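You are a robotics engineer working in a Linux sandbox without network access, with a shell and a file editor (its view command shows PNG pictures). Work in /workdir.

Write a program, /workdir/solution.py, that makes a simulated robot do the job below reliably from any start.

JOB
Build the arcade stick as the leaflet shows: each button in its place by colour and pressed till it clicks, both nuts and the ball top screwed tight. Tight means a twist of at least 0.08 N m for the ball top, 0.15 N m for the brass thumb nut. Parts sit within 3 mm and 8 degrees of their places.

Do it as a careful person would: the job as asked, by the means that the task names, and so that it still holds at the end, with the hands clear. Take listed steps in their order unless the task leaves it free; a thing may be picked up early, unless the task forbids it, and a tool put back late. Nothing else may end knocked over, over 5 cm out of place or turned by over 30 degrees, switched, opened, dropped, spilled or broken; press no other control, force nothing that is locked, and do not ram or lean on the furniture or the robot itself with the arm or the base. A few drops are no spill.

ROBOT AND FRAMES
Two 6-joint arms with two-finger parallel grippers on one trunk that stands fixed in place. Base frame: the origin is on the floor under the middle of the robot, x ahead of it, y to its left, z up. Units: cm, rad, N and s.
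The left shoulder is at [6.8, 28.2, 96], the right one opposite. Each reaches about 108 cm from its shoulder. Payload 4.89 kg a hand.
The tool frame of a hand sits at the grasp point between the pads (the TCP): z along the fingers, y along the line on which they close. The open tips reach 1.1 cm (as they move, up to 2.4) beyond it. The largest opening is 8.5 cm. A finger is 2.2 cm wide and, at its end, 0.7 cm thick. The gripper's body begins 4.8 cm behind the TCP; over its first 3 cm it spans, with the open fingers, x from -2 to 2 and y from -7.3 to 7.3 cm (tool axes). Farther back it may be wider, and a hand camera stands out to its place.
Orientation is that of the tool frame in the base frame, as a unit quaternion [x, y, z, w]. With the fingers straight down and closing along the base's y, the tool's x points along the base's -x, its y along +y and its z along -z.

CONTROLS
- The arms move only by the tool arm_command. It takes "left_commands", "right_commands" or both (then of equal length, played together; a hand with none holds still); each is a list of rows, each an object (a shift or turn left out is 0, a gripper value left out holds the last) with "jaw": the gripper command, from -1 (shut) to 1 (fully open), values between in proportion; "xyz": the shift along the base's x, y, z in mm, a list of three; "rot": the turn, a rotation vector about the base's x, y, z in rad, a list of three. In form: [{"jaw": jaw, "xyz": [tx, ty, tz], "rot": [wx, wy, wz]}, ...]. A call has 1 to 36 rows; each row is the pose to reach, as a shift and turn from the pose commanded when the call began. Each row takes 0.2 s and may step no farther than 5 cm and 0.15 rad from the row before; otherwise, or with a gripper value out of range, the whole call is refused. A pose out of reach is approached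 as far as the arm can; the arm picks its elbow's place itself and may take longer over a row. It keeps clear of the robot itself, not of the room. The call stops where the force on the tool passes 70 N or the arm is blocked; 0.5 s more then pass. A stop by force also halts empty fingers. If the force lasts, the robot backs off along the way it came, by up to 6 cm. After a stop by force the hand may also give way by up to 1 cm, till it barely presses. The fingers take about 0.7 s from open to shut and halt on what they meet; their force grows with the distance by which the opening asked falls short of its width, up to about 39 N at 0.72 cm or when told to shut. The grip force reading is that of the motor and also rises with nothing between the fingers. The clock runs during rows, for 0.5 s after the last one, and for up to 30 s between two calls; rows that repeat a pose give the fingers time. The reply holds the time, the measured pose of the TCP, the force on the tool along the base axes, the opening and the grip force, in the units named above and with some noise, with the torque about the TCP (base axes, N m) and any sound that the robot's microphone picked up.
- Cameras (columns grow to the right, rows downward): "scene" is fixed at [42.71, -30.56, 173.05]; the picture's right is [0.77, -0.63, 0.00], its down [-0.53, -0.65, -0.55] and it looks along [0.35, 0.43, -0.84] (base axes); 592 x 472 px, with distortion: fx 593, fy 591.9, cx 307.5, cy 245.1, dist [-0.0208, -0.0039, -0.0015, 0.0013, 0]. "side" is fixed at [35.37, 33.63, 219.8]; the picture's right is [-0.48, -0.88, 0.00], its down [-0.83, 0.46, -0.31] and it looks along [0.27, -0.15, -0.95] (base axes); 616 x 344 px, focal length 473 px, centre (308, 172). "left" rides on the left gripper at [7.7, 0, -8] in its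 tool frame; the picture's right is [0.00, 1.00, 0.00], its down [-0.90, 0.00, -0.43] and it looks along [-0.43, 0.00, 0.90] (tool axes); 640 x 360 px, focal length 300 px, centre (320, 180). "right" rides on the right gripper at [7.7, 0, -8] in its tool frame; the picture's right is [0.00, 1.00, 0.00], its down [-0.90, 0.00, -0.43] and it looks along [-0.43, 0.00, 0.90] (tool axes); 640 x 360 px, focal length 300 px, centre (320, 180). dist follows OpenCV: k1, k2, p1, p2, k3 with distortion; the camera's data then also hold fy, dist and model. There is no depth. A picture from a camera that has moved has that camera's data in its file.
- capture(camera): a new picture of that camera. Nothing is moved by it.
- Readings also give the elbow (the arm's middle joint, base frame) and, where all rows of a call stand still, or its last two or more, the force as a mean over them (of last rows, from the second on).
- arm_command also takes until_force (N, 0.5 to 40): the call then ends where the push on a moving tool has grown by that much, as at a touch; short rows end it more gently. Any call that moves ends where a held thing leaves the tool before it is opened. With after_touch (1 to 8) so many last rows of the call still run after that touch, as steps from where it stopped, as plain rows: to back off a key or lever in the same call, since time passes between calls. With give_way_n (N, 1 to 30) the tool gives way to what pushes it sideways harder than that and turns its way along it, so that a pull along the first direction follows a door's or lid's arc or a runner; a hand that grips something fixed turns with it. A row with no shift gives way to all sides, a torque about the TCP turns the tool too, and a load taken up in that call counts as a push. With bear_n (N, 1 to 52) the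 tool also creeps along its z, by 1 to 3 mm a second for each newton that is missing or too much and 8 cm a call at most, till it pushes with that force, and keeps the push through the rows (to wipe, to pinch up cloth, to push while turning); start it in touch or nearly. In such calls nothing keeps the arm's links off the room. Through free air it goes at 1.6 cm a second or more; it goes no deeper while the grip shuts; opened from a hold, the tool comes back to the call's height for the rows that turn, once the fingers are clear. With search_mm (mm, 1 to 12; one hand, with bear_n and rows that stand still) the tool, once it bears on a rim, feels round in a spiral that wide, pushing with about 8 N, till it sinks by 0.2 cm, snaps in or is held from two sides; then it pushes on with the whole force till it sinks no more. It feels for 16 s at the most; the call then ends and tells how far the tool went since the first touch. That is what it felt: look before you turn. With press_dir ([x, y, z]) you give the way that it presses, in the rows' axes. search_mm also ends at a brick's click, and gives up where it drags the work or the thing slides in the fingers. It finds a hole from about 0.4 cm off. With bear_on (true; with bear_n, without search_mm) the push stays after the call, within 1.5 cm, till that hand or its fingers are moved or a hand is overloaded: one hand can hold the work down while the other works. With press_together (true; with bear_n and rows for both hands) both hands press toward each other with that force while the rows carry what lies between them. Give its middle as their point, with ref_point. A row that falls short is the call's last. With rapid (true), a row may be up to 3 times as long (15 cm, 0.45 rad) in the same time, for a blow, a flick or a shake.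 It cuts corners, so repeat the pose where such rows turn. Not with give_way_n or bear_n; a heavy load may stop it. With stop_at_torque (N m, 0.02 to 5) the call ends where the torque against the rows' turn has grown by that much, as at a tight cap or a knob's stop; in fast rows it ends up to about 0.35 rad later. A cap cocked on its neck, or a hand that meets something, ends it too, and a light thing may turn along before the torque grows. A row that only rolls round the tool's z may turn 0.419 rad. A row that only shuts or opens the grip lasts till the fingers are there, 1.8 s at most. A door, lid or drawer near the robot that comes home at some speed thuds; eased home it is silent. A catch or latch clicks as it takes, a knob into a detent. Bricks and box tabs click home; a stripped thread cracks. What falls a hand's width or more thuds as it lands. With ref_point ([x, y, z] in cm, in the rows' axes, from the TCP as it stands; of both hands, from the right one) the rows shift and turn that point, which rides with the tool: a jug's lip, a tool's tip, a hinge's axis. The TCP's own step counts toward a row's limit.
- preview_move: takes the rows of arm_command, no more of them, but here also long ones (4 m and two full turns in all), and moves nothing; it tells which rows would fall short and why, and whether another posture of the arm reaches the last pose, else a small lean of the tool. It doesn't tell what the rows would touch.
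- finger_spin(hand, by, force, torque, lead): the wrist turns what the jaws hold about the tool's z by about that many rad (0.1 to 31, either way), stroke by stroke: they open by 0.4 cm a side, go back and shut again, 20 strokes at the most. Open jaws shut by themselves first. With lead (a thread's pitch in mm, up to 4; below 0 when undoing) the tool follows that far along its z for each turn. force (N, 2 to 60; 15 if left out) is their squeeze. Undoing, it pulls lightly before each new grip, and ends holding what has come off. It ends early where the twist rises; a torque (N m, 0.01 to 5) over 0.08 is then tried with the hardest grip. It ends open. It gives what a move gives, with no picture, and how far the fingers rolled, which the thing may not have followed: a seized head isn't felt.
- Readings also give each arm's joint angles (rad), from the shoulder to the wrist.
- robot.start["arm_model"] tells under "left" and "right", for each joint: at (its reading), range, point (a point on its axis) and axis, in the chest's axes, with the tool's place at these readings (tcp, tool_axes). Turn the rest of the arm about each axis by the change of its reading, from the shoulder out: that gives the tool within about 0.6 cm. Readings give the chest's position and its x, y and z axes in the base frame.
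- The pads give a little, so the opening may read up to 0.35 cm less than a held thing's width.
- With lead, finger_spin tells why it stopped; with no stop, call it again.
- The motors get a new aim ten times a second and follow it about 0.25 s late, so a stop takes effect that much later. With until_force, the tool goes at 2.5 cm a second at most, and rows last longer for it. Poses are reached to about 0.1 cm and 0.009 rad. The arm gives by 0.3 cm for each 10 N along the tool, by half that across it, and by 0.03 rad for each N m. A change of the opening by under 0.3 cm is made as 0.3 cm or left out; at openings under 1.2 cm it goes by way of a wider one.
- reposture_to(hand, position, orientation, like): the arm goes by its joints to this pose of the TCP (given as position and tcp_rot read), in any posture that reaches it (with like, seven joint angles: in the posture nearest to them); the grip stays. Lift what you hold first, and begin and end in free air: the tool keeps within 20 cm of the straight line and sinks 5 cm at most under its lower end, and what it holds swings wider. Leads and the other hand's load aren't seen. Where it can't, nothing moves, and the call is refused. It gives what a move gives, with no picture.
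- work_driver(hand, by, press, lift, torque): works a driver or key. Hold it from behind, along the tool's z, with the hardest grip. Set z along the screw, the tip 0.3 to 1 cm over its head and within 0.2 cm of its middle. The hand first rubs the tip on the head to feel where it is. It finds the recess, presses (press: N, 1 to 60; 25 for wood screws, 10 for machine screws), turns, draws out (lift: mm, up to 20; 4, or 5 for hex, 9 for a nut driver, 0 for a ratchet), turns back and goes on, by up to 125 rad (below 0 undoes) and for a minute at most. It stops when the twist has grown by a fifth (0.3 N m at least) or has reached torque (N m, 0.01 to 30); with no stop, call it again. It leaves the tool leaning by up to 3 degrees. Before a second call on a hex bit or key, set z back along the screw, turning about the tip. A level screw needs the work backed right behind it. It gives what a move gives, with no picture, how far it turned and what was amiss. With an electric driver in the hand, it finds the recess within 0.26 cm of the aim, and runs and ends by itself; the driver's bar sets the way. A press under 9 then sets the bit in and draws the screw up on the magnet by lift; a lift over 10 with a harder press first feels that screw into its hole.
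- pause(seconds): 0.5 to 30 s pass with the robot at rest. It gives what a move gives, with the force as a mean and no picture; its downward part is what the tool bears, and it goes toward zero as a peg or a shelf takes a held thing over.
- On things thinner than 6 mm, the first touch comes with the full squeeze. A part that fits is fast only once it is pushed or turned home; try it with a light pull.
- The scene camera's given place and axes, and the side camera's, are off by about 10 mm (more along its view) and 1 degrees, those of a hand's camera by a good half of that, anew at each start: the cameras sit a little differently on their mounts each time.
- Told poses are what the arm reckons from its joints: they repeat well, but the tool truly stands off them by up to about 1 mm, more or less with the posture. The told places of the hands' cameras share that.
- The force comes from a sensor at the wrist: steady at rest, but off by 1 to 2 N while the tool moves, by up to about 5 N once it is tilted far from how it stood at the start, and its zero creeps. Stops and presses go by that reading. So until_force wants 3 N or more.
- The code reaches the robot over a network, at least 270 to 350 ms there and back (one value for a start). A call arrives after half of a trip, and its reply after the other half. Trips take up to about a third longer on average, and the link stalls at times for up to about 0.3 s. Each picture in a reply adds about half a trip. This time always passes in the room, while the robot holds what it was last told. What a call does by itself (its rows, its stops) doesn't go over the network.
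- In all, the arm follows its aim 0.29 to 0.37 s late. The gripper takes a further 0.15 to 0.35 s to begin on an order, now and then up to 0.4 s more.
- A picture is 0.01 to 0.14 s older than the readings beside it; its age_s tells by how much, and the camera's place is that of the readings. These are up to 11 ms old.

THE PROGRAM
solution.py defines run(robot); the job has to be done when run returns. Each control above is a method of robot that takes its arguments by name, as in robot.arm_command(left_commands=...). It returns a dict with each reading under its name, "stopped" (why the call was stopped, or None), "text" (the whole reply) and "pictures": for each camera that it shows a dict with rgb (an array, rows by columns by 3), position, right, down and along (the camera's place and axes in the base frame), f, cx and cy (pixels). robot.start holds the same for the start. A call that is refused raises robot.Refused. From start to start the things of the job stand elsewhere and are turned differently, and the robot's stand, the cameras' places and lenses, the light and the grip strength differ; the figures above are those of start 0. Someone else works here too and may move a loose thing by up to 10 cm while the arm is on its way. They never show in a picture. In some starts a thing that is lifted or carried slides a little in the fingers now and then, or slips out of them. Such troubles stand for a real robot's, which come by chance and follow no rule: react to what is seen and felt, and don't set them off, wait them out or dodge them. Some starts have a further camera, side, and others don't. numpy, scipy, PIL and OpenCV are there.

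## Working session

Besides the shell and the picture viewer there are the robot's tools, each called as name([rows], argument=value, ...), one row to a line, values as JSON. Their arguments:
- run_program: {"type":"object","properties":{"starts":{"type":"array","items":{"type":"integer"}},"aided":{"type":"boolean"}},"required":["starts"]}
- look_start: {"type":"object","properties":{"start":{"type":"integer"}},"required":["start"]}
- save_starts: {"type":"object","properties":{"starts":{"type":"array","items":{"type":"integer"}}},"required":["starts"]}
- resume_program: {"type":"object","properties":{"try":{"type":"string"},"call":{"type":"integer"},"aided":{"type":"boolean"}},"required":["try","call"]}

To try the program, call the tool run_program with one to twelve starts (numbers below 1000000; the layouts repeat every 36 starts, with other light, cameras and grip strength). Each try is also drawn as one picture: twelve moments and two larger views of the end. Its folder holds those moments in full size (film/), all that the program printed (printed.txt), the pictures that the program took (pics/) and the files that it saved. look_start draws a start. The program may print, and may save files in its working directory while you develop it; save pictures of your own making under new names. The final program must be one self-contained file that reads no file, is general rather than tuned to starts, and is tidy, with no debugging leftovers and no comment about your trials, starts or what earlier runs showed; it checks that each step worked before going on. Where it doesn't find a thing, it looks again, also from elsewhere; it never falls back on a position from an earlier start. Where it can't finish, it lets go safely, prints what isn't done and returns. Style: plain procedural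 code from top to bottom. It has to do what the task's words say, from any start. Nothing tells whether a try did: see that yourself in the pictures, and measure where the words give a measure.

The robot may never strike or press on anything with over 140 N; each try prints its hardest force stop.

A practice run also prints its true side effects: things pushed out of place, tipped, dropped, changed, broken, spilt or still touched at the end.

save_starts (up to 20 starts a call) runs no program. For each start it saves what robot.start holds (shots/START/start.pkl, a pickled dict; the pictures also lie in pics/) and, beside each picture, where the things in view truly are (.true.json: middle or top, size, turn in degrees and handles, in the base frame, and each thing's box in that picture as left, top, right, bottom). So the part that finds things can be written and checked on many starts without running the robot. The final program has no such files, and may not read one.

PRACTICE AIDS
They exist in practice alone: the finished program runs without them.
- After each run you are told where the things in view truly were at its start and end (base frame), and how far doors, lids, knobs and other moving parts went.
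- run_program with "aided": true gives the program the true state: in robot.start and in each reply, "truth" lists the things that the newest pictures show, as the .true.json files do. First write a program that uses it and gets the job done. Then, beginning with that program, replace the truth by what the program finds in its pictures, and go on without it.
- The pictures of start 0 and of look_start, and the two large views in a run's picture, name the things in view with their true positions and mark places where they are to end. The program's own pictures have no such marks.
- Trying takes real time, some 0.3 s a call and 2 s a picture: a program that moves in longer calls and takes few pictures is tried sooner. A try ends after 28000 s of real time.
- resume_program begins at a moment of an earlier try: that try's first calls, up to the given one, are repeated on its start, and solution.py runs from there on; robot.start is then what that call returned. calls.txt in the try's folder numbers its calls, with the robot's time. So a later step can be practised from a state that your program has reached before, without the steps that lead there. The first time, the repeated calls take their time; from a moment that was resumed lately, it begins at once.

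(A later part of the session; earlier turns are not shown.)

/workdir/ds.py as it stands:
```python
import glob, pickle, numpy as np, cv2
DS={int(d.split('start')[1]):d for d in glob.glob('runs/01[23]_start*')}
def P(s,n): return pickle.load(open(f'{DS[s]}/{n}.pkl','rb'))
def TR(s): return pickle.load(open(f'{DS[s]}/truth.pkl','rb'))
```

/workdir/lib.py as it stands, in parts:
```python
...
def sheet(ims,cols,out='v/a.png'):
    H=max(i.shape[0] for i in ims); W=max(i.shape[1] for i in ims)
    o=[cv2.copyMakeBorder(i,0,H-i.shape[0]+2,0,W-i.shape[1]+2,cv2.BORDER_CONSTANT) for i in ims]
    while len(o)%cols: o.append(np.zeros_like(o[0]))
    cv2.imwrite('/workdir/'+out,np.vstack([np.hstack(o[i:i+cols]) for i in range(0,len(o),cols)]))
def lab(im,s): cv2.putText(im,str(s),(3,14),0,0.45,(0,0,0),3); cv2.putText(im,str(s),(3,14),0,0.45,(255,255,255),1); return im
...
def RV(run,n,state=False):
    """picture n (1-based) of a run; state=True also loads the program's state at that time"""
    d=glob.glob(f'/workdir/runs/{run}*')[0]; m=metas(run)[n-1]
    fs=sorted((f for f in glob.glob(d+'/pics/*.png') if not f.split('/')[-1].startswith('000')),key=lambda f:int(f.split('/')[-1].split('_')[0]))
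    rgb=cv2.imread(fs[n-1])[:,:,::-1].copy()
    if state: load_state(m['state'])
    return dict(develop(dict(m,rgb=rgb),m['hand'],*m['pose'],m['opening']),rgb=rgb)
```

```bash
cd /workdir && cat src/e_move.py src/f_find.py
```

```text
# ---------------------------------------------------------------- moving the hands

STATE = {}                  # the robot, its last reply, and the hand that is at work
AIM = {}                    # the pose that each hand was last told
HELD = {}                   # what each hand holds, in its tool frame
PARKING = {'left': np.array([46.0, 54.0, 110.0]), 'right': np.array([44.0, -50.0, 110.0])}


class Setback(Exception):
    """Something didn't go as expected, so the step has to be begun again."""


def pose(hand):
    reply = STATE['reply']
    return np.array(reply[hand + '_position'], float), Rotation.from_quat(reply[hand + '_tcp_rot']).as_matrix()


def opening_of(hand):
    return STATE['reply'][hand + '_gripper_width']


def angle_between(R0, R1):
    return Rotation.from_matrix(R1 @ R0.T).magnitude()


def command(hand, poses, openings=(), **options):
    """Sends the hand through the poses, with openings by row number; tells whether it got there without a stop."""
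    for first in range(0, len(poses), 24):
        p0, R0 = AIM[hand]
        some = poses[first:first + 24]
        rows = [{'xyz': (10 * (p - p0)).tolist(), 'rot': Rotation.from_matrix(R @ R0.T).as_rotvec().tolist()} for p, R in some]
        for i, row in enumerate(rows, first):
            if i in openings:
                row['jaw'] = float(np.clip(openings[i] / 4.25 - 1, -1, 1))
        reply = STATE['reply'] = STATE['robot'].arm_command(**{hand + '_commands': rows}, **options)
        logcall(hand, some, openings, options)  #D
        p, R = pose(hand)
        fell_short = np.linalg.norm(p - some[-1][0]) > 1.0 or angle_between(R, some[-1][1]) > 0.08
        AIM[hand] = (p, R) if reply['stopped'] or fell_short or 'bear_n' in options else some[-1]
        if reply['stopped'] or fell_short:
            return False
    return True


def line(start, end, step):
    (p0, R0), (p1, R1) = start, end
    twist = Rotation.from_matrix(R1 @ R0.T).as_rotvec()
    n = int(max(np.linalg.norm(p1 - p0) / step, np.linalg.norm(twist) / 0.13)) + 1
    return [(p0 + t * (p1 - p0), turn(t * twist) @ R0) for t in np.arange(1, n + 1) / n]


def move(hand, p, R=None, step=1.5, **options):
    return command(hand, line(AIM[hand], (p, AIM[hand][1] if R is None else R), step), **options)


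def set_jaw(hand, opening):
    command(hand, [AIM[hand]], {0: opening})


def check_hold(hand):
    if hand in HELD and opening_of(hand) < 0.45 * HELD[hand]['width']:
        raise Setback(f"the {HELD[hand]['kind']} has left the hand")


def rise(hand, height):
    """Lifts the hand straight up, drawing it in where the arm is too short for that."""
    p, R = AIM[hand]
    move(hand, drawn_in(hand, p + height * UP, R[:, 2]))
    check_hold(hand)


def drawn_in(hand, p, z):
    for _ in range(4):
        too_far = np.maximum(stretch(hand, p, z) - FULL_STRETCH, 0)
        p = p - too_far[..., None] * unit((p - arm_base(hand)) * [1, 1, 0])
    return p


def route(hand, end, opening):
    """Poses from where the hand is to the end: up, across as low as is safe, and down."""
    start = AIM[hand]
    rolls = roll_of(hand, *start), roll_of(hand, *end)
    n = int(max(np.linalg.norm(end[0] - start[0]) / 2.0, abs(rolls[1] - rolls[0]) / 0.1, angle_between(start[1], end[1]) / 0.1))
    t = np.linspace(0, 1, n + 2)
    z = unit(start[1][:, 2] + np.outer(t, end[1][:, 2] - start[1][:, 2]))
    probed = np.vstack([probes(opening), probes(opening_of(hand))])
    if hand in HELD:
        points = to_world(HELD[hand], HELD[hand]['shape']['edges'][::2, :3])
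        probed = np.vstack([probed, np.c_[points, np.full(len(points), 0.1)]])
    things = obstacles()
    for height in min(start[0][2], end[0][2]) + np.arange(0, 24, 1.0):
        p = start[0] + np.outer(t, end[0] - start[0])
        p[:, 2] = np.maximum(p[:, 2], height)
        p = drawn_in(hand, p, z)
        R = rolled(hand, p, z, rolls[0] + t * (rolls[1] - rolls[0]))
        if clearances(hand, p, R, probed, things).min() > 1.0:
            break
    poses = []
    if np.linalg.norm(p[0] - start[0]) > 0.2:
        poses = line(start, (p[0], R[0]), 1.5) + [(p[0], R[0])]
    turning = np.linalg.norm(p[1] - p[0]) > 1.2 and angle_between(R[0], R[1]) < 0.06
    for i in list(range(2, len(p) - 1, 2) if turning else range(1, len(p) - 1)) + [len(p) - 1]:
        poses += line(poses[-1] if poses else start, (p[i], R[i]), 4.5)
    if np.linalg.norm(p[-1] - end[0]) > 0.2:
        poses += [poses[-1]] + line(poses[-1], end, 1.5)
    return poses + [end]


def travel(hand, p, R, opening=None):
    """Takes the hand through free air to the pose, after the other hand has made way."""
    if STATE['working'] not in (hand, None):
        park(STATE['working'])
    STATE['working'] = hand
    end = drawn_in(hand, p, R[:, 2]), R
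    if opening is None:
        arrived = command(hand, route(hand, end, opening_of(hand)))
    else:
        arrived = command(hand, route(hand, end, opening), {0: opening})
    check_hold(hand)
    if not arrived:
        raise Setback('the hand was stopped on its way')
    p, R = pose(hand)
    if np.linalg.norm(p - end[0]) > 0.12 or angle_between(R, end[1]) > 0.012:
        AIM[hand] = p, R


def park(hand):
    STATE['working'] = None
    travel(hand, PARKING[hand], DOWN)
    STATE['working'] = None


def look(hand):
    picture = STATE['robot'].capture(camera=hand)['pictures'][hand]
    logpic(hand, picture)  #D
    return develop(picture, hand, *pose(hand), opening_of(hand))


def views_of(hand, point, count=2, distance=21.0, slant=0.0):
    """Pictures of the point from well-spread directions, by preference at that slant from the vertical."""
    p, R, to_eye, cost = viewpoints(hand, point, distance, slant)
    views = []
    for _ in range(count):
        i = (cost + 0.15 * np.abs(roll_of(hand, p, R) - roll_of(hand, *AIM[hand]))).argmin()
        if cost[i] >= NEVER:
            raise Setback('there is no good place to look from')
        travel(hand, p[i], R[i], 8.5)
        views.append(look(hand))
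        cost = cost + 4 * ramp(np.degrees(np.arccos(np.clip(to_eye @ to_eye[i], -1, 1))), 42, 10)
    return views


# ---------------------------------------------------------------- looking over the bench

LEVEL = [1.0, 1.0, 0.001, 1e-4, 1e-4, 0.1]               # the freedom of a thing that stands level at a known height
PLAIN = ('white', 'black', 'grey')                       # colours that shadows and print have too


def overview(shift):
    """Pictures of the whole bench, from well above it."""
    views = []
    for hand, x, y, quarters in (('right', 77, -14, -1), ('right', 58, -22, 0), ('right', 77, -36, 1), ('left', 56, 12, 0),
                                 ('left', 76, 8, -1), ('left', 78, 32, -1), ('left', 72, 58, -1), ('left', 56, 42, 0)):
        travel(hand, np.array([x, y, 108.0]) + shift, spin(quarters * np.pi / 2) @ DOWN, 0.0)
        views.append(look(hand))
    return views


def largest_patch(mask, gaps):
    mask = cv2.morphologyEx(mask.astype(np.uint8), cv2.MORPH_OPEN, np.ones((3, 3)))
    count, labels = cv2.connectedComponents(cv2.dilate(mask, np.ones((gaps, gaps))))
    sizes = np.bincount(labels[mask > 0], minlength=count)
    return (labels == sizes.argmax()) & (mask > 0)


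def find_mat(views):
    grid = level_grid(np.array([78, 12, MAT]), 40, 70, 0.4)
    points = grid[largest_patch(mosaic(views, 'mat', grid)[0] > 0.5, 5)]
    if len(points) < 3000:
        raise Setback('the mat was not seen')
    middle, size, angle = cv2.minAreaRect(points[:, :2].astype(np.float32))
    WORLD['mat'] = dict(p=np.r_[middle, MAT], R=spin(np.radians(angle)), half=np.array(size) / 2 + 0.2)
    log('mat', middle, size, angle)  #D


def find_leaflet(views):
    """The leaflet leans back from the near edge of the wide white patch behind the work."""
    WORLD.pop('leaflet', None)
    grid = level_grid(np.array([WORLD['panel']['p'][0] + 24, 12, TABLE + 0.5]), 12, 60, 0.5)
    white = largest_patch(mosaic(views, 'white', grid)[0] > 0.4, 7)
    wide = np.flatnonzero(white.sum(1) > 40)
    if len(wide) > 4:
        points = grid[wide[0]:][:7][white[wide[0]:][:7]]
        low, high = points.min(0), points.max(0)
        board = dict(solid=[box(0, 6, -1, high[1] - low[1] + 1, -2, 32)], size=60.0)
        WORLD['leaflet'] = dict(kind='leaflet', shape=board, p=low - 0.5, R=turn([0, 0.42, 0]))
        log('leaflet', low, high)  #D


def find_large(kind, views, centre, half_x, half_y, yaws=None, allowed=None):
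    """The best supported of the likely places for a large thing."""
    if yaws is None:
        yaws = np.radians(np.arange(0, {'panel': 360, 'lever': 90}.get(kind, 180), 3))
    guesses = scan(kind, views, centre, half_x, half_y, yaws, 0.35, 8 if kind == 'strip' else 4, allowed)
    if kind == 'case':
        guesses += [dict(guess, R=guess['R'] @ spin(np.pi)) for guess in guesses]
    others = [thing for thing in large_things() if thing['kind'] in ('case', 'panel') and thing['kind'] != kind]
    fits = [fit(guess, views, LEVEL, others=others + mounted_parts()) for guess in guesses]
    best = max(fits, key=lambda thing: thing['support'])
    log('large', kind, (best['p'], yaw_of(best)), np.sort([f['support'] for f in fits])[::-1][:4])  #D
    if best['support'] < 0.4:
        raise Setback(f'the {kind} was not seen')
    return best


def calibrate(hand):
    """Finds how the hand's camera sits on its mount, with the panel's outline and holes as the target."""
    panel = WORLD['panel']
    mounted = any(thing is panel for thing in ASSEMBLY)
    views = views_of(hand, panel['p'], 3, 23.0)
    for end in (-7.0, 7.0):
        views += views_of(hand, to_world(panel, [end, 0, 0]), 1, 19.0)
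    MOUNT[hand][:] = 0
    others = [WORLD['lever']] if mounted else []
    matches = []
    yaws = bearing(panel['R'][:, 0]) + np.radians(np.arange(-6, 7, 1.5))
    for view in views:
        guesses = [scan('panel', [view], panel['p'] + height * UP, 4.5, 4.5, yaws)[0] for height in np.arange(-2.1, 2.2, 0.7)]
        seen = best_fit(guesses, [view], [1, 1, 1, 0.03, 0.03, 0.05], others=others)
        if seen['support'] > 0.5:
            matches.append(find_edges(seen, view, 2, others))
    if len(matches) < 3:
        raise Setback('the panel was not seen from close by')
    spread = [0.03, 0.03, 0.02, 1e-4, 1e-4, 0.005] if mounted else [3, 3, 1, 1e-4, 1e-4, 0.1]
    found = dict(panel)
    for tolerance in (30, 8, 2):
        solve(found, panel, matches, spread, tolerance, 3, True)
    found = fit(found, views, spread, (3, 2, 1.5), others, True)
    log('mount', hand, MOUNT[hand] * [1, 1, 1, 57.3, 57.3, 57.3], found['p'], yaw_of(found), found['support'], len(matches))  #D
    if found['support'] < 0.7:
        MOUNT[hand][:] = 0
        raise Setback('the pictures of the panel did not agree')
    if not mounted:
        WORLD['panel'] = found


def map_bench(attempt):
    """Finds the large things and calibrates the left camera."""
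    WORLD.clear()
    views = overview(np.array([3.0, -4.0, 0.0]) * (attempt % 3))
    left = [view for view in views if view['hand'] == 'left']
    middle = np.array([76.0, 20.0, MAT])
    WORLD['panel'] = scan('panel', left, middle + 2.6 * UP, 28, 50, np.radians(np.arange(0, 360, 4)), 0.4)[0]
    find_leaflet(left)
    calibrate('left')
    find_leaflet(left)
    find_mat(views)
    WORLD['case'] = find_large('case', left, middle + 5.2 * UP, 28, 50)

    def apart(grid):
        taken = within(WORLD['case'], grid, 15.5, 10.5) | within(WORLD['panel'], grid, 15.5, 10.5)
        return on_mat(grid, -3) & ~taken & (mosaic(left, 'mat', grid)[0] < 0.4)

    WORLD['lever'] = find_large('lever', left, middle + 3.2 * UP, 34, 56, allowed=apart)
    strip = WORLD['strip'] = find_large('strip', left, middle + UP, 34, 50, allowed=lambda grid: apart(grid) & on_mat(grid, 1))
    if strip['R'][1, 0] > 0:
        strip['R'] = strip['R'] @ spin(np.pi)
    ASSEMBLY[:] = [WORLD['case']]
    list_spots(views)


def level_distance(a, b):
    return np.linalg.norm((a - b)[..., :2], axis=-1)


def loose_spots(views, colour, centre, half_x, half_y):
    """The coloured patches that aren't part of a large or mounted thing."""
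    spots = []
    for spot in blobs(views, colour, centre, half_x, half_y):
        if any(level_distance(spot['p'], part['p']) < 2.0 for part in mounted_parts()):
            continue
        if 'leaflet' in WORLD and gap(WORLD['leaflet'], spot['p']) < 1.0:
            continue
        if any(within(WORLD[kind], spot['p'], *half) for kind, half in (('panel', (14, 9)), ('lever', (4, 4))) if kind in WORLD):
            spot['score'] *= 0.25 if colour in PLAIN else 0.6
        if colour in PLAIN and not on_mat(spot['p'], -2):
            spot['score'] *= 0.35
        if spot['score'] > (0.12 if colour in PLAIN else 0.2):
            spots.append(spot)
    return spots


def list_spots(views):
    SPOTS[:] = [spot for colour in KINDS for spot in loose_spots(views, colour, WORLD['mat']['p'], 30, 56)[:6]]
    for colour in KINDS:  #D
        log('spots', colour, [(*s['p'][:2].round(1), round(float(s['score']), 2)) for s in SPOTS if s['colour'] == colour])  #D


def search_bench():
    """Looks the bench over anew; after the first time also behind the case and from other directions."""
    attempt = STATE['searches'] = STATE.get('searches', -1) + 1
    views = overview(np.array([3.0, -4.0, 0.0]) * (attempt % 3))
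    find_mat(views)
    if attempt:
        for offset in ((12, 30), (12, 8), (12, -8), (-12, 0), (12, -30)):
            point = (WORLD['case']['p'] + [*offset, 0]) * [1, 1, 0] + (MAT + 1) * UP
            views += views_of(nearer_hand(point), point, 1 + (attempt > 2), 27.0)
    list_spots(views)


def drop_spots(unwanted):
    SPOTS[:] = [spot for spot in SPOTS if not unwanted(spot)]


def inspect(spot, rejected):
    """Looks at the spot from close by and renews what is known around it; gives the part that is there, or None."""
    views = views_of(nearer_hand(spot['p']), spot['p'], 3 if spot['colour'] == 'red' else 2)
    drop_spots(lambda old: level_distance(old['p'], spot['p']) < 6)
    here = []
    for colour in KINDS:
        for new in loose_spots(views, colour, spot['p'], 13, 13)[:4]:
            if any(old['colour'] == colour and level_distance(old['p'], new['p']) < 2.3 for old in SPOTS + rejected):
                continue
            if level_distance(new['p'], spot['p']) < 6:
                new = dict(identify(new, views), score=new['score'])
                if new['merit'] > 0.65:
                    here.append(new)
            elif new['score'] > 0.25:
                SPOTS.append(new)
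    for part in sorted(here, key=lambda part: -part['merit']):
        if part['kind'] == spot['kind'] == 'ball' and tilt(part) < 1 and within(WORLD['panel'], part['p'], 14, 9):
            part['R'] = spot['R']
        if all(level_distance(part['p'], other['p']) > 1.3 for other in SPOTS):
            SPOTS.append(part)
    same = [part for part in SPOTS if part['colour'] == spot['colour'] and part['kind'] != 'spot'
            and level_distance(part['p'], spot['p']) < 6]
    return min(same, key=lambda part: level_distance(part['p'], spot['p']), default=None)


def locate(colour, kind):
    """A loose part of that colour and kind, freshly measured."""
    for demand in (0.85, 0.65):
        rejected = []
        while len(rejected) < 5:
            spots = [spot for spot in SPOTS if spot['colour'] == colour and spot['kind'] in ('spot', kind)]
            if not spots:
                break
            spot = max(spots, key=lambda spot: spot['score'] + (spot['kind'] == kind) + spot.get('turn', 0))
            part = inspect(spot, rejected)
            log('inspected', colour, spot['p'], part and (part['kind'], part['p'], round(tilt(part)), part['merit'], hover(part)))  #D
            if part and part['kind'] == kind and part['merit'] > demand:
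                return part
            if part and part['kind'] == kind:
                drop_spots(lambda old: old is part)
            rejected.append(dict(spot, colour=colour if part is None or part['kind'] == kind else None))
        if demand > 0.65:
            search_bench()
    raise Setback(f'no loose {colour} {kind} was found')


def follow(old, new):
    """Moves the whole assembly as one of its pieces is seen to have moved."""
    R, origin = new['R'] @ old['R'].T, old['p']
    for thing in ASSEMBLY:
        thing['p'], thing['R'] = new['p'] + R @ (thing['p'] - origin), R @ thing['R']


def examine(kind, hand='left'):
    """Measures a large thing from close by; looks around for it if it isn't where it was."""
    thing = WORLD[kind]
    others = [other for other in large_things() + mounted_parts() if other is not thing and other['kind'] != 'stand']
    for _ in range(2):
        views = views_of(hand, thing['p'], 2, 19.0 if kind == 'lever' else 25.0)
        yaws = bearing(thing['R'][:, 0]) + np.radians(np.arange(-45, 46, 3))
        found = find_large(kind, views, thing['p'], 13, 13, yaws if mounted_parts() else None)
        found = fit(found, views, [0.5, 0.5, 0.1, 1e-4, 1e-4, 0.05], (4, 3, 2, 2), others)
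        log('examined', kind, found['p'], yaw_of(found), found['support'])  #D
        moved = level_distance(found['p'], thing['p'])
        if any(piece is thing for piece in ASSEMBLY):
            follow(thing, found)
        thing.update(found)
        if moved < 4:
            break
    return thing
```

```bash
cd /workdir && cat src/g_job.py dbg.py lib.py
```

```text
# ---------------------------------------------------------------- taking and setting parts

# Heights of a part's origin over the case (lever, panel) or the panel: where it first meets its place,
# how far the hand takes it, and where it ends.
SEATS = {'lever': (-0.1, -1.27, -1.27), 'panel': (1.8, 0.4, 0.4), 'nut': (2.1, 1.58, 1.1), 'button': (1.5, 0.8, -0.7),
         'small button': (1.5, 0.8, -0.7), 'sleeve': (5.75, 0.8, 0.5), 'washer': (3.75, 0.7, 0.1), 'ball': (5.41, 5.1, 4.6)}
ON_SHAFT = ('sleeve', 'washer', 'ball')
THREADS = {'nut': (0.08, 0.2), 'ball': (0.1, 0.12)}      # pitch in cm, and the twist at which to stop


def lower(hand, p, step, force=5.0):
    """Goes down to p, or till it touches; gives how much higher than p the hand has stopped."""
    move(hand, p, step=step, until_force=force)
    check_hold(hand)
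    return pose(hand)[0][2] - p[2]


def in_world(hand):
    p, R = pose(hand)
    return dict(HELD[hand], p=p + R @ HELD[hand]['p'], R=R @ HELD[hand]['R'])


def grip(plan):
    """Grips the planned part, after a last look from above it; gives how far to lift it to be clear."""
    hand, part, p, R = plan['hand'], plan['part'], plan['pick_p'], plan['pick_R']
    kind, width = part['kind'], plan['width']
    above = max(3.0, part['p'][2] + reach_along(part, UP) + 1.2 - pad_corners(p, R, width)[:, 2].min())
    log('take', hand, kind, 'lean', plan['lean'], 'cost', plan['cost'], 'roll', np.degrees(roll_of(hand, p, R)))  #D
    travel(hand, p + above * UP, R, plan['opening'])
    view = look(hand)
    others = [thing for thing in large_things() if thing is not part]
    seen = fit(part, [view], [0.2, 0.2, 0.01, 1e-4, 1e-4, 0.02], (5, 3, 2, 2), others)
    log('  hover', seen['p'] - part['p'], seen['support'], 'colour' in part and colour_match(seen, [view]))  #D
    if seen['support'] < 0.35 or level_distance(seen['p'], part['p']) > 0.35:
        raise Setback(f'the {kind} is not where it was')
    p = p + seen['p'] - part['p']
    if lower(hand, p, 0.4) > 0.25:
        raise Setback(f'the fingers met something beside the {kind}')
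    set_jaw(hand, 0)
    log('  width', opening_of(hand), 'landing', pose(hand)[0] - p)  #D
    if not -0.4 < opening_of(hand) - width < 0.25:
        raise Setback(f'the {kind} is not between the pads')
    p, R = pose(hand)
    HELD[hand] = dict(part, p=(seen['p'] - p) @ R, R=R.T @ seen['R'], width=width, opening=plan['opening'])
    HELD[hand]['p'][1] = (part['p'] - plan['point']) @ R[:, 1]
    STATE['taken from'] = p, R
    drop_spots(lambda spot: spot is part)
    if kind == 'panel':
        WORLD.setdefault('stand', dict(part, kind='stand'))
    WORLD.pop(kind, None)
    return above


def take(plan):
    rise(plan['hand'], grip(plan))


def measure_held(hand, view):
    """Renews where the held part sits between the pads, as it may have slid."""
    p, R = view['tool_p'], view['tool_R']
    close = dict(view, at=(view['at'] - p) @ R, axes=R.T @ view['axes'], tool_p=np.zeros(3), tool_R=np.eye(3))
    held = HELD[hand]
    seen = fit(held, [close], [0.1, 0.03, 0.1, 0.01, 0.04, 0.01])
    guesses = [dict(held, p=held['p'] + [x, 0, z]) for x in np.arange(-0.6, 0.7, 0.3) for z in np.arange(-0.3, 1.3, 0.3)]
    slid = best_fit(guesses, [close], [0.3, 0.03, 0.3, 0.02, 0.15, 0.02])
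    for s in seen, slid:  #D
        if s is seen or slid['support'] > seen['support'] + 0.05: log('  in hand' if s is seen else '  SLID?', s['p'] - held['p'], np.degrees(Rotation.from_matrix(s['R'] @ held['R'].T).as_rotvec()), s['support'])  #D
    if slid['support'] > seen['support'] + 0.12:
        seen = slid
    if held['kind'] == 'panel' or np.linalg.norm(seen['p'] - held['p']) > 0.17 or angle_between(seen['R'], held['R']) > 0.05:
        log('  ADOPTED')  #D
        HELD[hand] = seen


def let_go(hand):
    """Opens the fingers a little and draws them up past what they held."""
    set_jaw(hand, HELD.pop(hand)['opening'] if hand in HELD else opening_of(hand) + 0.9)
    rise(hand, 3.5)


def place_of(kind, place, height):
    """The point at that height over a part's place. The studs belong to the case, the shaft to the lever unit."""
    if kind in ('lever', 'panel'):
        return to_world(WORLD['case'], [*place, height])
    point = WORLD['lever']['p'] if kind in ON_SHAFT else to_world(WORLD['case' if kind == 'nut' else 'panel'], [*place, 0])
    return np.r_[point[:2], WORLD['panel']['p'][2] + height]


def insert(plan, place):
    """Carries the held part over its place on the base, and lowers it there as far as the hand is to take it."""
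    hand = plan['hand']
    kind = HELD[hand]['kind']
    meets, taken_to, _ = SEATS[kind]
    base = WORLD['panel' if kind in ROUND else 'case']
    R = plan['set_R']
    over = (4.5 if kind == 'panel' else meets) + 1.8
    for attempt in range(3):
        travel(hand, place_of(kind, place, over) - R @ HELD[hand]['p'], R)
        view = look(hand)
        measure_held(hand, view)
        if kind != 'panel':
            others = [thing for thing in ASSEMBLY if thing is not base] + [in_world(hand)]
            seen = fit(base, [view], [0.2, 0.2, 0.001, 1e-4, 1e-4, 0.01], (5, 3, 2, 2), others)
            log('  base', seen['p'] - base['p'], yaw_of(seen) - yaw_of(base), seen['support'])  #D
            if seen['support'] < 0.4:
                raise Setback(f"the {base['kind']} is not where it was")
            follow(base, seen)
        lies = R @ HELD[hand]['R']
        if kind in ROUND:
            R = swing(lies[:, 2], UP) @ R
        else:
            quarter = np.round(bearing((base['R'].T @ lies)[:, 0]) / (np.pi / 2)) * np.pi / 2
            R = base['R'] @ spin(quarter) @ HELD[hand]['R'].T
        p = place_of(kind, place, taken_to) - R @ HELD[hand]['p']
        move(hand, p + (meets - taken_to + 0.5) * UP, R, step=0.8)
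        log('  aim miss', pose(hand)[0] - AIM[hand][0], np.degrees(Rotation.from_matrix(pose(hand)[1] @ R.T).as_rotvec()))  #D
        allowed = 0.45 * (meets - taken_to)
        short = lower(hand, p - 0.1 * UP, 0.1 if meets - taken_to < 2 else 0.2, 4.0) - 0.1
        log('  short', short, pose(hand)[0] - p)  #D
        if short > allowed and 'button' in kind:
            short = lower(hand, p - 0.1 * UP, 0.1, 10.0) - 0.1
            log('  firmer', short)  #D
        if short > allowed:
            command(hand, [AIM[hand]] * 3, bear_n=8, search_mm=4, press_dir=[0, 0, -1])
            check_hold(hand)
            strayed = pose(hand)[0] - p
            short = strayed[2]
            log('  searched', short, strayed)  #D
            if kind == 'ball' and np.linalg.norm(strayed[:2]) > 0.2:
                move(hand, p + short * UP + 0.15 * unit(strayed * [1, 1, 0]))
        if short < allowed:
            return
        rise(hand, 2.0)
    raise Setback(f'the {kind} did not go into its place')


def free_places(near, next_hand):
    """Clear places on the mat that suit the next hand, the best first."""
    grid = level_grid(WORLD['mat']['p'], 24, 48, 1.0).reshape(-1, 3)
    grid = grid[on_mat(grid, 10 if near['kind'] == 'ball' else 3.5) & (ground(grid) < MAT + 0.1)]
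    room = np.min([gap(thing, grid + 0.9 * UP) for thing in obstacles() + [dict(WORLD['stand'], p=WORLD['stand']['p'] - 1.5 * UP)]
                   if thing is not near], axis=0)
    merit = (np.minimum(room, 6.5) - 0.03 * level_distance(grid, near['p']) - 0.4 * np.maximum(distance_out(next_hand, grid) - 83, 0)
             - 0.4 * np.maximum(distance_out(nearer_hand(near['p']), grid) - 83, 0) - 20 * (room < 3))
    places = []
    for _ in range(3):
        places.append(grid[merit.argmax()])
        merit[level_distance(grid, places[-1]) < 5] = -100
    return places


def nest():
    """Where the ball top's middle is when it rests between four mounted buttons."""
    return to_world(WORLD['panel'], [*np.mean(UPPER_ROW[1:3] + LOWER_ROW[1:3], axis=0), 1.8])


def plan_rearranging(part, next_hand):
    """Stands the part up, or tips it over if it is upside down; failing that, brings it where that can be done."""
    slope = tilt(part)
    places = free_places(part, next_hand)
    rests = lambda R: [place + reach_along(dict(part, R=R), -UP) * UP for place in places]
    ways = []
    if slope < 105:
        ways.append((usual_grip(part), 0.0, rests(np.eye(3)), 0))
    if part['kind'] == 'ball':
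        tilts = [96, 84, 48] + [0] * int(level_distance(part['p'], nest()) > 1)
        ways += [(level_grips(part)[0], by, [nest()], 3) for by in np.radians(tilts)]
    else:
        if slope >= 105:
            ways.append((usual_grip(part), np.radians(slope - 84), rests(turn([0, np.radians(slope - 84), 0])), 0))
        ways += [(hold, 0.0, rests(part['R']), 5) for hold in level_grips(part)]
    plans = []
    for hold, goal_tilt, goals, penalty in ways:
        if min((plan['cost'] for plan in plans), default=NEVER) > penalty + 5 * np.radians(slope - 96):
            for goal in goals:
                for hand in SIDE:
                    plan = plan_move(hand, part, hold, goal, goal_tilt)
                    plans.append(dict(plan, cost=plan['cost'] + penalty + (hand != nearer_hand(part['p']))))
    return cheapest(plans)


def rearrange(part, next_hand):
    """Sets a part that lies badly, or too far off, on a clear place and more nearly upright."""
    kind = part['kind']
    plan = plan_rearranging(part, next_hand)
    if plan['cost'] >= NEVER:
        part['turn'] = -1
        raise Setback(f'the {kind} can not be reached')
    hand, R, goal = plan['hand'], plan['set_R'], plan['goal']
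    log('rearrange', kind, round(tilt(part)), goal)  #D
    take(plan)
    travel(hand, plan['set_p'] + 3 * UP, R)
    measure_held(hand, look(hand))
    p = goal - R @ HELD[hand]['p']
    move(hand, p + 0.9 * UP)
    short = lower(hand, p - 0.1 * UP, 0.1, 3.5)
    log('  set down', short - 0.1)  #D
    if short > 0.75:
        SPOTS.append(make('spot', goal, colour=None, score=1.0))
        raise Setback('the place was not clear')
    placed = in_world(hand)
    let_go(hand)
    SPOTS.append(dict(placed, turn=1))


def plan_mounting(part, goal):
    """The left hand mounts the part, unless the right one can do so much more easily."""
    options = dict(sweep=3 * (part['kind'] in THREADS), past=['lever'] * (part['kind'] in ON_SHAFT))
    plan = plan_move('left', part, usual_grip(part), goal, **options)
    return plan if plan['cost'] < 3.5 else cheapest([plan, plan_move('right', part, usual_grip(part), goal, **options)])


def fetch(colour, kind, place):
    """Brings a part of that colour and kind upright into the hand that is to mount it; gives the plan."""
    goal = place_of(kind, place, SEATS[kind][2 if kind in THREADS else 1])
    for moves in range(7):
        part = locate(colour, kind)
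        plan = plan_mounting(part, goal) if tilt(part) < 7 else dict(cost=NEVER)
        if plan['cost'] < (NEVER if moves else 6):
            take(plan)
            return plan
        rearrange(part, min(SIDE, key=lambda hand: distance_out(hand, goal) - 3 * SIDE[hand]))
    raise Setback(f'the {colour} {kind} could not be stood upright')


def screw(plan):
    """Turns the held part clockwise about the upright through it, stroke by stroke, till it is tight."""
    hand = plan['hand']
    part = in_world(hand)
    kind = HELD.pop(hand)['kind']
    pitch, twist = THREADS[kind]
    p0, R0 = pose(hand)
    blocked = plan['spin_costs'] > plan['spin_costs'][0] + 2.5
    ahead, back = (np.clip(np.argmax(np.r_[side[1:], True]), 3, 6) for side in (blocked, np.roll(blocked[::-1], 1)))
    first, last = ahead * SPINS[1], -back * SPINS[1]
    log('  screw', ahead, back)  #D

    def arc(start, end, turned, feed, step):
        angles = np.linspace(start, end, int(abs(end - start) / step) + 2)[1:]
        return [(part['p'] + spin(a) @ (p0 - part['p']) - (0.05 + pitch * (turned + feed * (start - a)) / (2 * np.pi)) * UP,
                 spin(a) @ R0) for a in angles]

    def regrip(start, turned):
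        back = arc(start, first, turned, 0, 0.33)
        command(hand, [AIM[hand]] + back + back[-1:] * 3, {0: plan['opening'], len(back) + 3: 0.0}, rapid=True)
        if not -0.4 < opening_of(hand) - plan['width'] < 0.25:
            raise Setback(f'the {kind} is no longer between the pads')

    angle = turned = 0.0
    while turned < 55:
        free = command(hand, arc(angle, last, turned, 1, 0.14), stop_at_torque=twist)
        middle = (angle + last) / 2
        reached = middle + wrap(bearing((pose(hand)[1] @ R0.T)[:, 0]) - middle)
        turned += angle - reached
        log('  stroke', round(turned, 2), free, STATE['reply'][hand + '_ft_force'], STATE['reply'][hand + '_ft_torque'], opening_of(hand), (pose(hand)[0] - p0)[2])  #D
        regrip(reached, turned)
        angle = first
        if free:
            continue

        # A stop is only a hint: the twist itself is raised in small steps and read at rest.
        at_rest = STATE['reply'][hand + '_ft_torque'][2]
        for _ in range(10):
            command(hand, arc(angle, angle - 0.035, turned, 0, 0.1))
            angle -= 0.035
            log('  twist', round(first - angle, 3), STATE['reply'][hand + '_ft_torque'][2], at_rest)  #D
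            if STATE['reply'][hand + '_ft_torque'][2] - at_rest > twist:
                return turned
    raise Setback(f'the {kind} does not get tight')


def press(hand, part, R):
    """Presses the button home with the shut finger tips; tells whether it clicked."""
    lowest = np.array([-1.1 * np.sign(R[2, 0]) * (abs(R[2, 0]) > 0.03), 0, tip_reach(0)])
    p = part['p'] + 1.55 * UP - R @ lowest
    travel(hand, p + 3.0 * UP, R, 0.0)
    short = lower(hand, p - 0.2 * UP, 0.3)
    clicked = 'snap' in STATE['reply']['text']
    for force in (25, 38, 52):
        if clicked:
            break
        command(hand, [AIM[hand]] * 6, bear_n=force, press_dir=[0, 0, -1])
        clicked = 'snap' in STATE['reply']['text']
        log('  press', force, 'touch', short - 0.2, pose(hand)[0] - p, clicked)  #D
        if pose(hand)[0][2] < p[2] - 0.55:
            break
    rise(hand, 4.0)
    return clicked


def seen_at(kind, colour, place):
    """The part as pictures show it at, or a little over, its place; None if it isn't there."""
    point = place_of(kind, place, SEATS[kind][2])
    views = views_of(nearer_hand(point), point, 2, 19.0, 0.6)
    guesses = [make(kind, point + over * UP, colour=colour) for over in (0.0, 0.4)]
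    seen = best_fit(guesses, views, [0.15, 0.15, 0.2, 1e-4, 1e-4, 1e-4], others=ASSEMBLY)
    share = colour_match(dict(standing_out(seen), colour='dark' if kind in ('sleeve', 'washer') else colour), views, 0.0)
    log('  seen', seen['p'] - point, seen['support'], share)  #D
    if share < 0.55 or level_distance(seen['p'], point) > 0.45:
        return None
    if kind == 'sleeve':
        WORLD['lever']['p'] = WORLD['lever']['p'] + [0.5, 0.5, 0] * (seen['p'] - point)
    return seen


# ---------------------------------------------------------------- the steps of the leaflet

def mount_large(kind, place):
    """Sets the lever unit into its socket, or the panel onto the studs."""
    case = examine('case')
    thing = examine(kind)
    goal = place_of(kind, place, SEATS[kind][1])
    yaw = bearing(case['R'][:, 0])
    quarters = SPINS[::6]
    hold = dict(usual_grip(thing), frame=thing['R'], spins=quarters)
    if kind == 'lever':
        plan = plan_move('left', thing, hold, goal, 0.0, yaw + quarters)
    else:
        plan = cheapest(plan_move('left', thing, dict(hold, spins=[a]), goal, 0.0, [yaw + a], past=['lever']) for a in (0, np.pi))
    if plan['cost'] >= NEVER:
        raise Setback(f'the {kind} can not be reached')
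    take(plan)
    insert(plan, place)
    WORLD[kind] = placed = in_world('left')
    placed['R'] = spin(bearing(placed['R'][:, 0]))
    let_go('left')
    views = views_of('left', placed['p'], 2, 23.0)
    placed.update(fit(placed, views, [0.3, 0.3, 0.3, 1e-4, 1e-4, 0.03], others=ASSEMBLY))
    follow(case, fit(case, views, [0.3, 0.3, 0.01, 1e-4, 1e-4, 0.02], others=[placed]) if kind == 'lever' else case)
    miss = placed['p'] - place_of(kind, place, SEATS[kind][2])
    log('placed', kind, miss, yaw_of(placed) - yaw_of(case), placed['support'])  #D
    if placed['support'] < 0.4 or abs(miss[2]) > 0.25 or np.linalg.norm(miss) > (0.3 if kind == 'lever' else 1.0):
        raise Setback(f'the {kind} does not sit in its place')
    if kind == 'panel' and np.linalg.norm(miss[:2]) > 0.12:
        follow(case, dict(case, p=case['p'] + miss * [1, 1, 0], R=placed['R']))
    ASSEMBLY.append(placed)


def mount_small(colour, kind, place, attempt):
    """Fetches a small part and sets it, then screws it tight or presses it home if it is of such a kind."""
    seat = lambda: make(kind, place_of(kind, place, SEATS[kind][2]), colour=colour)
    there = attempt and examine('panel') and seen_at(kind, colour, place)
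    if there:
        drop_spots(lambda spot: level_distance(spot['p'], there['p']) < 2)
        plan = plan_mounting(there, there['p'])
        if plan['cost'] >= NEVER:
            raise Setback(f'the {kind} can not be reached')
        if kind in THREADS:
            grip(dict(plan, pick_p=plan['set_p'], pick_R=plan['set_R']))
    else:
        plan = fetch(colour, kind, place)
        insert(plan, place)
    hand = plan['hand']
    if kind in THREADS:
        screw(plan)
    if kind in THREADS or not there:
        let_go(hand)
    if 'button' not in kind or not press(hand, seat(), plan['set_R']):
        seen = seen_at(kind, colour, place)
        if seen is None or abs(seen['p'][2] - seat()['p'][2]) > 0.25:
            raise Setback(f'the {kind} is not seen down in its place')
    ASSEMBLY.append(seat())


def look_again(attempt):
    calibrate('right')
    search_bench()


def recover():
    """Frees the working hand after a setback; what it still holds goes back where it was taken."""
    hand = STATE['working']
    if hand is None:
        return
    AIM[hand] = pose(hand)
    if hand in HELD and opening_of(hand) > 0.45 * HELD[hand]['width']:
        p, R = STATE['taken from']
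        rise(hand, 2.0)
        travel(hand, p + 3 * UP, R)
        lower(hand, p, 0.2)
        part = in_world(hand)
        let_go(hand)
    elif hand in HELD:
        part = in_world(hand)
        HELD.pop(hand)
        rise(hand, 3.0)
    else:
        let_go(hand)
        return
    if part['kind'] in ROUND:
        SPOTS.append(make('spot', np.r_[part['p'][:2], ground(part['p']) + 1.5], colour=part['colour'], score=1.0))
    else:
        WORLD[part['kind']] = part


def steps():
    listed = [('finding the case, the panel and the lever unit', map_bench),
              ('the lever unit', lambda attempt: mount_large('lever', SHAFT)),
              ('the panel', lambda attempt: mount_large('panel', (0.0, 0.0))),
              ('finding the small parts', look_again)]
    small = ([('yellow', 'nut', place) for place in STUDS] + [('white', 'small button', place) for place in SMALL_HOLES]
             + [(colour, 'button', place) for colour, place in zip(('teal', 'orange', 'yellow', 'purple'), UPPER_ROW)]
             + [(colour, 'button', place) for colour, place in zip(('purple', 'yellow', 'teal', 'orange'), LOWER_ROW)]
             + [('black', 'sleeve', SHAFT), ('grey', 'washer', SHAFT), ('red', 'ball', SHAFT)])
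    return listed + [(f'the {colour} {kind} at {place}', lambda attempt, job=(colour, kind, place): mount_small(*job, attempt))
                     for colour, kind, place in small]


def run(robot):
    STATE.update(robot=robot, reply=robot.start, working='right')
    AIM.update({hand: pose(hand) for hand in SIDE})
    waiting = steps()
    failures = 0
    waiting = begin_debug(robot, waiting)  #D
    while waiting and failures < 5:
        name, step = waiting[0]
        mark_step(name, len(waiting), failures)  #D
        try:
            step(failures)
            waiting, failures = waiting[1:], 0
        except Exception as trouble:
            log(not isinstance(trouble, Setback) and __import__('traceback').format_exc())  #D
            print(f'Trouble with {name}: {trouble}.')
            log('TROUBLE', trouble)  #D
            failures += 1
            try:
                recover()
            except (Setback, robot.Refused) as trouble:
                print(f'While letting go: {trouble}.')
    park(STATE['working'])
    print('Not done: ' + '; '.join(name for name, _ in waiting) if waiting else 'The arcade stick is built.')

import pickle, time, base64, zlib
np.set_printoptions(precision=2, suppress=True, linewidth=250, legacy='1.25')
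DBG = dict(calls=0, pics=0, t0=time.time(), last=None)
def yaw_of(t): return round(float(np.degrees(bearing(t['R'][:, 0]))), 2)
def _s(x):
    if isinstance(x, (float, np.floating)): return f'{x:.2f}'
    if isinstance(x, (tuple, list)): return '(' + ' '.join(map(_s, x)) + ')'
    return str(x)
def log(*a):
    if 'robot' in STATE:
        with open('log.txt', 'a') as f: f.write(' '.join(map(_s, a)) + '\n')
def logcall(hand, poses, opening, options):
    DBG['calls'] += 1
    r = STATE['reply']; p, R = pose(hand)
    extra = [l for l in r['text'].split('\n') if l and not l.startswith(('left_', 'right_', 'chest', 'time', 'left joints', 'right joints'))]
    with open('moves.txt', 'a') as f:
        f.write(' '.join(map(_s, [DBG['calls'], r['time'], hand, len(poses), opening, options, p, 'miss', p - poses[-1][0], np.degrees(Rotation.from_matrix(R @ poses[-1][1].T).as_rotvec()), 'F', r[hand + '_ft_force'], 'w', r[hand + '_gripper_width'], r['stopped'], extra])) + '\n')
    if extra and not options: log('  !', DBG['calls'], extra)
    elif any('heard' in l and 'snap' not in l for l in extra): log('  !', DBG['calls'], extra)
def logpic(hand, picture):
    DBG['calls'] += 1; DBG['pics'] += 1
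    meta = dict({k: v for k, v in picture.items() if k != 'rgb'}, hand=hand, pose=pose(hand), opening=opening_of(hand), call=DBG['calls'], n=DBG['pics'], state=_state())
    with open('views.pkl', 'ab') as f: pickle.dump(meta, f)
    log('  [pic %d call %d]' % (DBG['pics'], DBG['calls']))
def _state():
    def lean(t): return t
    class P(pickle.Pickler):
        def persistent_id(self, o):
            for k, v in SHAPES.items():
                if o is v: return k
    import io
    b = io.BytesIO(); P(b).dump(dict(WORLD=WORLD, SPOTS=SPOTS, ASSEMBLY=ASSEMBLY, MOUNT=MOUNT, AIM=AIM, HELD=HELD, STATE={k: v for k, v in STATE.items() if k not in ('robot', 'reply')}))
    return b.getvalue()
def load_state(b):
    import io
    class U(pickle.Unpickler):
        def persistent_load(self, k): return SHAPES[k]
    s = U(io.BytesIO(b)).load()
    for k in ('WORLD', 'MOUNT', 'AIM', 'HELD'): globals()[k].clear(); globals()[k].update(s[k])
    SPOTS[:] = s['SPOTS']; ASSEMBLY[:] = s['ASSEMBLY']; STATE.update(s['STATE'])
def mark_step(name, left, failures):
    left = len(steps()) - [w[0] for w in steps()].index(name)
    log('==', name, 'left', left, 'try', failures, 'call', DBG['calls'], 't', STATE['reply']['time'], 'real', round(time.time() - DBG['t0']))
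    if not failures: pickle.dump(dict(state=_state(), calls=DBG['calls'], left=left), open('step%02d.pkl' % left, 'wb'))
def begin_debug(robot, waiting):
    n = len(waiting)
    if RESUME:
        r = pickle.loads(base64.b64decode(RESUME)); load_state(r['state']); DBG['calls'] = r['calls']; waiting = waiting[n - r['left']:]
    return [w for w in waiting if not any(k in w[0] for k in SKIP)][:STEPS]
import glob, pickle, time
for _f in sorted(glob.glob('/workdir/src/*.py')): exec(compile(open(_f).read(),_f,'exec'))
from ds import DS,P,TR
np.set_printoptions(precision=3,suppress=True,linewidth=200)
def V(p,hand):
    r=p['reading']; return dict(develop(p,hand,np.array(r[hand+'_position']),Rotation.from_quat(r[hand+'_tcp_rot']).as_matrix(),r[hand+'_gripper_width']),rgb=p['rgb'])
def DV(s,n): return V(P(s,n),'right' if n[0] in 'RB' else 'left')
def truthof(s,name): return [t for t in TR(s) if t['name']==name]
def overlay(view,things,k=2,crop=None,others=(),span=2):
    im=(np.clip(view['light'],0,1)**(1/2.2)*255).astype(np.uint8)[:,:,::-1].copy()
    im=cv2.resize(im,None,fx=k,fy=k,interpolation=cv2.INTER_CUBIC)
    for t in things:
        m=find_edges(t,view,span,others)
        if not m: continue
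        px=project(view,to_world(t,m['local']))
        for a,o,tr in zip(px,m['offset'],m['trust']):
            c=(0,255,0) if abs(o)<0.6 and tr>.5 else (0,255,255) if abs(o)<1.2 and tr>.3 else (0,0,255)
            cv2.circle(im,tuple(((a+.5)*k-.5).round().astype(int)),1 if k>3 else 0,c if k<=3 else (255,0,0) if c==(0,255,0) else c,-1)
    if crop is not None:
        c=(project(view,crop[0])*k).astype(int); w=int(crop[1]*k)
        im=cv2.copyMakeBorder(im,2*w,2*w,2*w,2*w,cv2.BORDER_CONSTANT); c=np.clip(c,-w,[im.shape[1]-3*w,im.shape[0]-3*w])+2*w
        im=im[c[1]-w:c[1]+w,c[0]-w:c[0]+w]
    return im[::-1,::-1].copy()
def sheet(ims,cols,out='v/a.png'):
    H=max(i.shape[0] for i in ims); W=max(i.shape[1] for i in ims)
    o=[cv2.copyMakeBorder(i,0,H-i.shape[0]+2,0,W-i.shape[1]+2,cv2.BORDER_CONSTANT) for i in ims]
    while len(o)%cols: o.append(np.zeros_like(o[0]))
    cv2.imwrite('/workdir/'+out,np.vstack([np.hstack(o[i:i+cols]) for i in range(0,len(o),cols)]))
def lab(im,s): cv2.putText(im,str(s),(3,14),0,0.45,(0,0,0),3); cv2.putText(im,str(s),(3,14),0,0.45,(255,255,255),1); return im
def yawof(t): return np.degrees(bearing(t['R'][:,0]))
def edgecheck(items,groups,span=3):
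    """items: [(thing,[views])]; groups: name->edge rows. prints displacement along the two face normals"""
    for name,rows in groups.items():
        sides={}
        for r in rows: sides.setdefault(tuple(r[3:9].round(2)) if not name.startswith('r') else 0,[]).append(r)
        for key,rr in sides.items():
            rr=np.array(rr); A=[];b=[];W=[]
            for t,views in items:
                sh=dict(t['shape'],edges=rr); tt=dict(t,shape=sh)
                for v in views:
                    m=find_edges(tt,v,span)
                    if not m: continue
                    d=np.linalg.norm(m['local'][:,None]-rr[None,:,:3],axis=2); ok=d.min(1)<1e-6; j=d.argmin(1)
                    Pw=to_world(t,m['local']); p0=project(v,Pw)
                    a=np.stack([((project(v,Pw+0.01*rr[j,k:k+3]@t['R'].T)-p0)*m['normal']).sum(1)*100 for k in(3,6)],1)
                    A.append(a[ok]);b.append(m['offset'][ok]);W.append(m['trust'][ok])
            if not A or sum(map(len,A))<5: continue
            A,b,W=np.vstack(A),np.concatenate(b),np.concatenate(W); x=np.zeros(2)
            for tol in(3,2,1,.7,.5):
                w=W/(1+((b-A@x)/tol)**2)**2; H=A.T@(A*w[:,None])+np.eye(2)*300; x=np.linalg.solve(H,A.T@(b*w))
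            print(name,key if key==0 else np.array(key[3:]),'n',len(b),'along face a,b',x,'sd',np.sqrt(np.diag(np.linalg.inv(H))),'mad',np.median(abs(b-A@x)).round(2),'trust',W.mean().round(2))
def section(v,t,w=2.4,k=150,step=.5):
    """picture rectified onto the plane through the thing's axis that faces the camera"""
    a=t['R'][:,2]; d=camera(v)[0]-t['p']; e=unit(np.cross(a,d))
    g=(np.arange(int(2*w*k))+.5)/k-w; X,Y=np.meshgrid(g,-g)
    im=cv2.remap(v['rgb'][:,:,::-1],project(v,t['p']+X[...,None]*e+Y[...,None]*a).astype(np.float32),None,cv2.INTER_CUBIC).copy(); ov=im.copy()
    for x in np.arange(-4,4.1,step):
        c=int((x+w)*k); cv2.line(ov,(c,0),(c,9999),(0,0,255)); cv2.line(ov,(0,c),(9999,c),(0,0,255))
    return cv2.addWeighted(im,.7,ov,.3,0)
def usecal(s):
    cal=pickle.load(open('/workdir/cal.pkl','rb')); MOUNT['left'][:]=cal[s]['left']; MOUNT['right'][:]=cal[s].get('right',0); return cal[s]
def useworld(s):
    cal=usecal(s); WORLD.clear()
    for k in('case','panel','lever','strip'): WORLD[k]=make(k,*cal[k])
    WORLD['mat']=dict(p=WORLD['strip']['p']*[1,1,0]+[10,1.5,0],R=np.eye(3),half=np.array([18.5,45.5]))
exec(open('/workdir/dbg.py').read())
def log(*a): print(' '.join(map(_s,a)))
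def metas(run):
    out=[]
    with open(glob.glob(f'/workdir/runs/{run}*')[0]+'/views.pkl','rb') as f:
        while True:
            try: out.append(pickle.load(f))
            except EOFError: return out
def RV(run,n,state=False):
    """picture n (1-based) of a run; state=True also loads the program's state at that time"""
    d=glob.glob(f'/workdir/runs/{run}*')[0]; m=metas(run)[n-1]
    fs=sorted((f for f in glob.glob(d+'/pics/*.png') if not f.split('/')[-1].startswith('000')),key=lambda f:int(f.split('/')[-1].split('_')[0]))
    rgb=cv2.imread(fs[n-1])[:,:,::-1].copy()
    if state: load_state(m['state'])
    return dict(develop(dict(m,rgb=rgb),m['hand'],*m['pose'],m['opening']),rgb=rgb)
```

```bash
cd /workdir && ls runs/ | tail -30 && ls runs/019_start97 && cat runs/019_start97/log.txt | sed -n 1,200p | cut -c1-200 | grep -v spots | head -90
```

```text
013_start32
013_start33
013_start34
013_start4
013_start5
013_start9
014_start0
015_start0
016_start36
016_start58
017_start36
017_start58
018_start37
018_start39
018_start44
018_start45
018_start61
018_start69
019_start101
019_start105
019_start73
019_start75
019_start76
019_start77
019_start83
019_start86
019_start90
019_start93
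019_start97
019_start99
calls.txt
film
film.png
log.txt
moves.txt
pics
printed.txt
solution.py
step18.pkl
step19.pkl
views.pkl
== finding the case, the panel and the lever unit left 19 try 0 call 0 t 0.00 real 0
  [pic 1 call 2]
  [pic 2 call 4]
  [pic 3 call 6]
  [pic 4 call 9]
  [pic 5 call 11]
  [pic 6 call 13]
  [pic 7 call 15]
  [pic 8 call 17]
leaflet [100.65 -17.    75.5 ] [103.65  19.    75.5 ]
  [pic 9 call 19]
  [pic 10 call 21]
  [pic 11 call 23]
  [pic 12 call 25]
  [pic 13 call 27]
mount left [ 0.85  0.3   0.33 -0.31 -0.63 -0.69] [82.41 36.   78.26] -89.87 0.95 5
leaflet [100.41 -26.    75.5 ] [103.41  19.    75.5 ]
mat (76.20 4.80) (92.00 39.60) 90.00
large case ([81.47  4.95 80.8 ] -89.91) [0.79 0.6  0.58 0.47]
large lever ([67.98 39.91 78.8 ] 55.92) [0.82 0.37 0.3  0.3 ]
large strip ([63.92  2.99 76.6 ] 90.07) [0.82 0.73 0.7  0.67]
== the lever unit left 18 try 0 call 27 t 59.60 real 115
  [pic 14 call 29]
  [pic 15 call 31]
large case ([81.45  5.02 80.8 ] -89.99) [0.7  0.49 0.48 0.44]
examined case [81.4  5.  80.9] -89.89 0.79
  [pic 16 call 33]
  [pic 17 call 35]
large lever ([68.03 39.9  78.8 ] 56.07) [0.85 0.33 0.29 0.25]
examined lever [68.03 39.9  78.83] 56.09 0.86
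take left lever lean [0. 0. 0.] cost 0.21 roll -44.44
  [pic 18 call 37]
  hover [-0.04 -0.01 -0.  ] 0.85 False
  width 5.01 landing [-0.01  0.   -0.01]
  ! 41 (stopped in row 7 (left hand): the held thing left the tool; the commanded pose is now the measured one)
False
TROUBLE the lever has left the hand
== the lever unit left 18 try 1 call 42 t 101.70 real 185
  [pic 19 call 44]
  [pic 20 call 46]
large case ([81.41  4.97 80.9 ] -89.85) [0.84 0.6  0.56 0.54]
examined case [81.41  4.97 80.92] -89.85 0.84
  [pic 21 call 48]
  [pic 22 call 50]
large lever ([86.03 21.42 86.63] 87.53) [0.23 0.22 0.17 0.15]
False
TROUBLE the lever was not seen
== the lever unit left 18 try 2 call 52 t 123.80 real 220
  [pic 23 call 54]
  [pic 24 call 56]
large case ([81.41  4.98 80.92] -89.91) [0.85 0.61 0.6  0.5 ]
examined case [81.41  4.98 80.91] -89.91 0.85
  [pic 25 call 58]
  [pic 26 call 60]
large lever ([71.69 20.   86.63] 1.67) [0.25 0.17 0.15 0.1 ]
False
TROUBLE the lever was not seen
== the lever unit left 18 try 3 call 62 t 145.80 real 254
  [pic 27 call 64]
  [pic 28 call 66]
large case ([81.41  4.98 80.91] -89.88) [0.85 0.62 0.61 0.51]
examined case [81.41  4.98 80.92] -89.88 0.85
  [pic 29 call 68]
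  [pic 30 call 70]
large lever ([71.73 19.97 86.63] 0.69) [0.29 0.22 0.15 0.09]
False
TROUBLE the lever was not seen
== the lever unit left 18 try 4 call 72 t 168.10 real 284
  [pic 31 call 74]
  [pic 32 call 76]
large case ([81.4   5.   80.92] -89.92) [0.83 0.6  0.59 0.49]
examined case [81.4   4.99 80.9 ] -89.91 0.84
  [pic 33 call 78]
  [pic 34 call 80]
large lever ([71.67 19.94 86.63] 1.14) [0.27 0.24 0.21 0.13]
False
TROUBLE the lever was not seen
```

```bash
cd /workdir && cat > t9.py <<'E'
from lib import *
ims=[]
for n in (18,19,21,22,25,26):
    v=RV('019_start97',n,True); ims.append(lab(v['rgb'][::-1,::-1,::-1].copy(),n))
sheet(ims,2)
E
python3 t9.py
```

```text
(no output)
```

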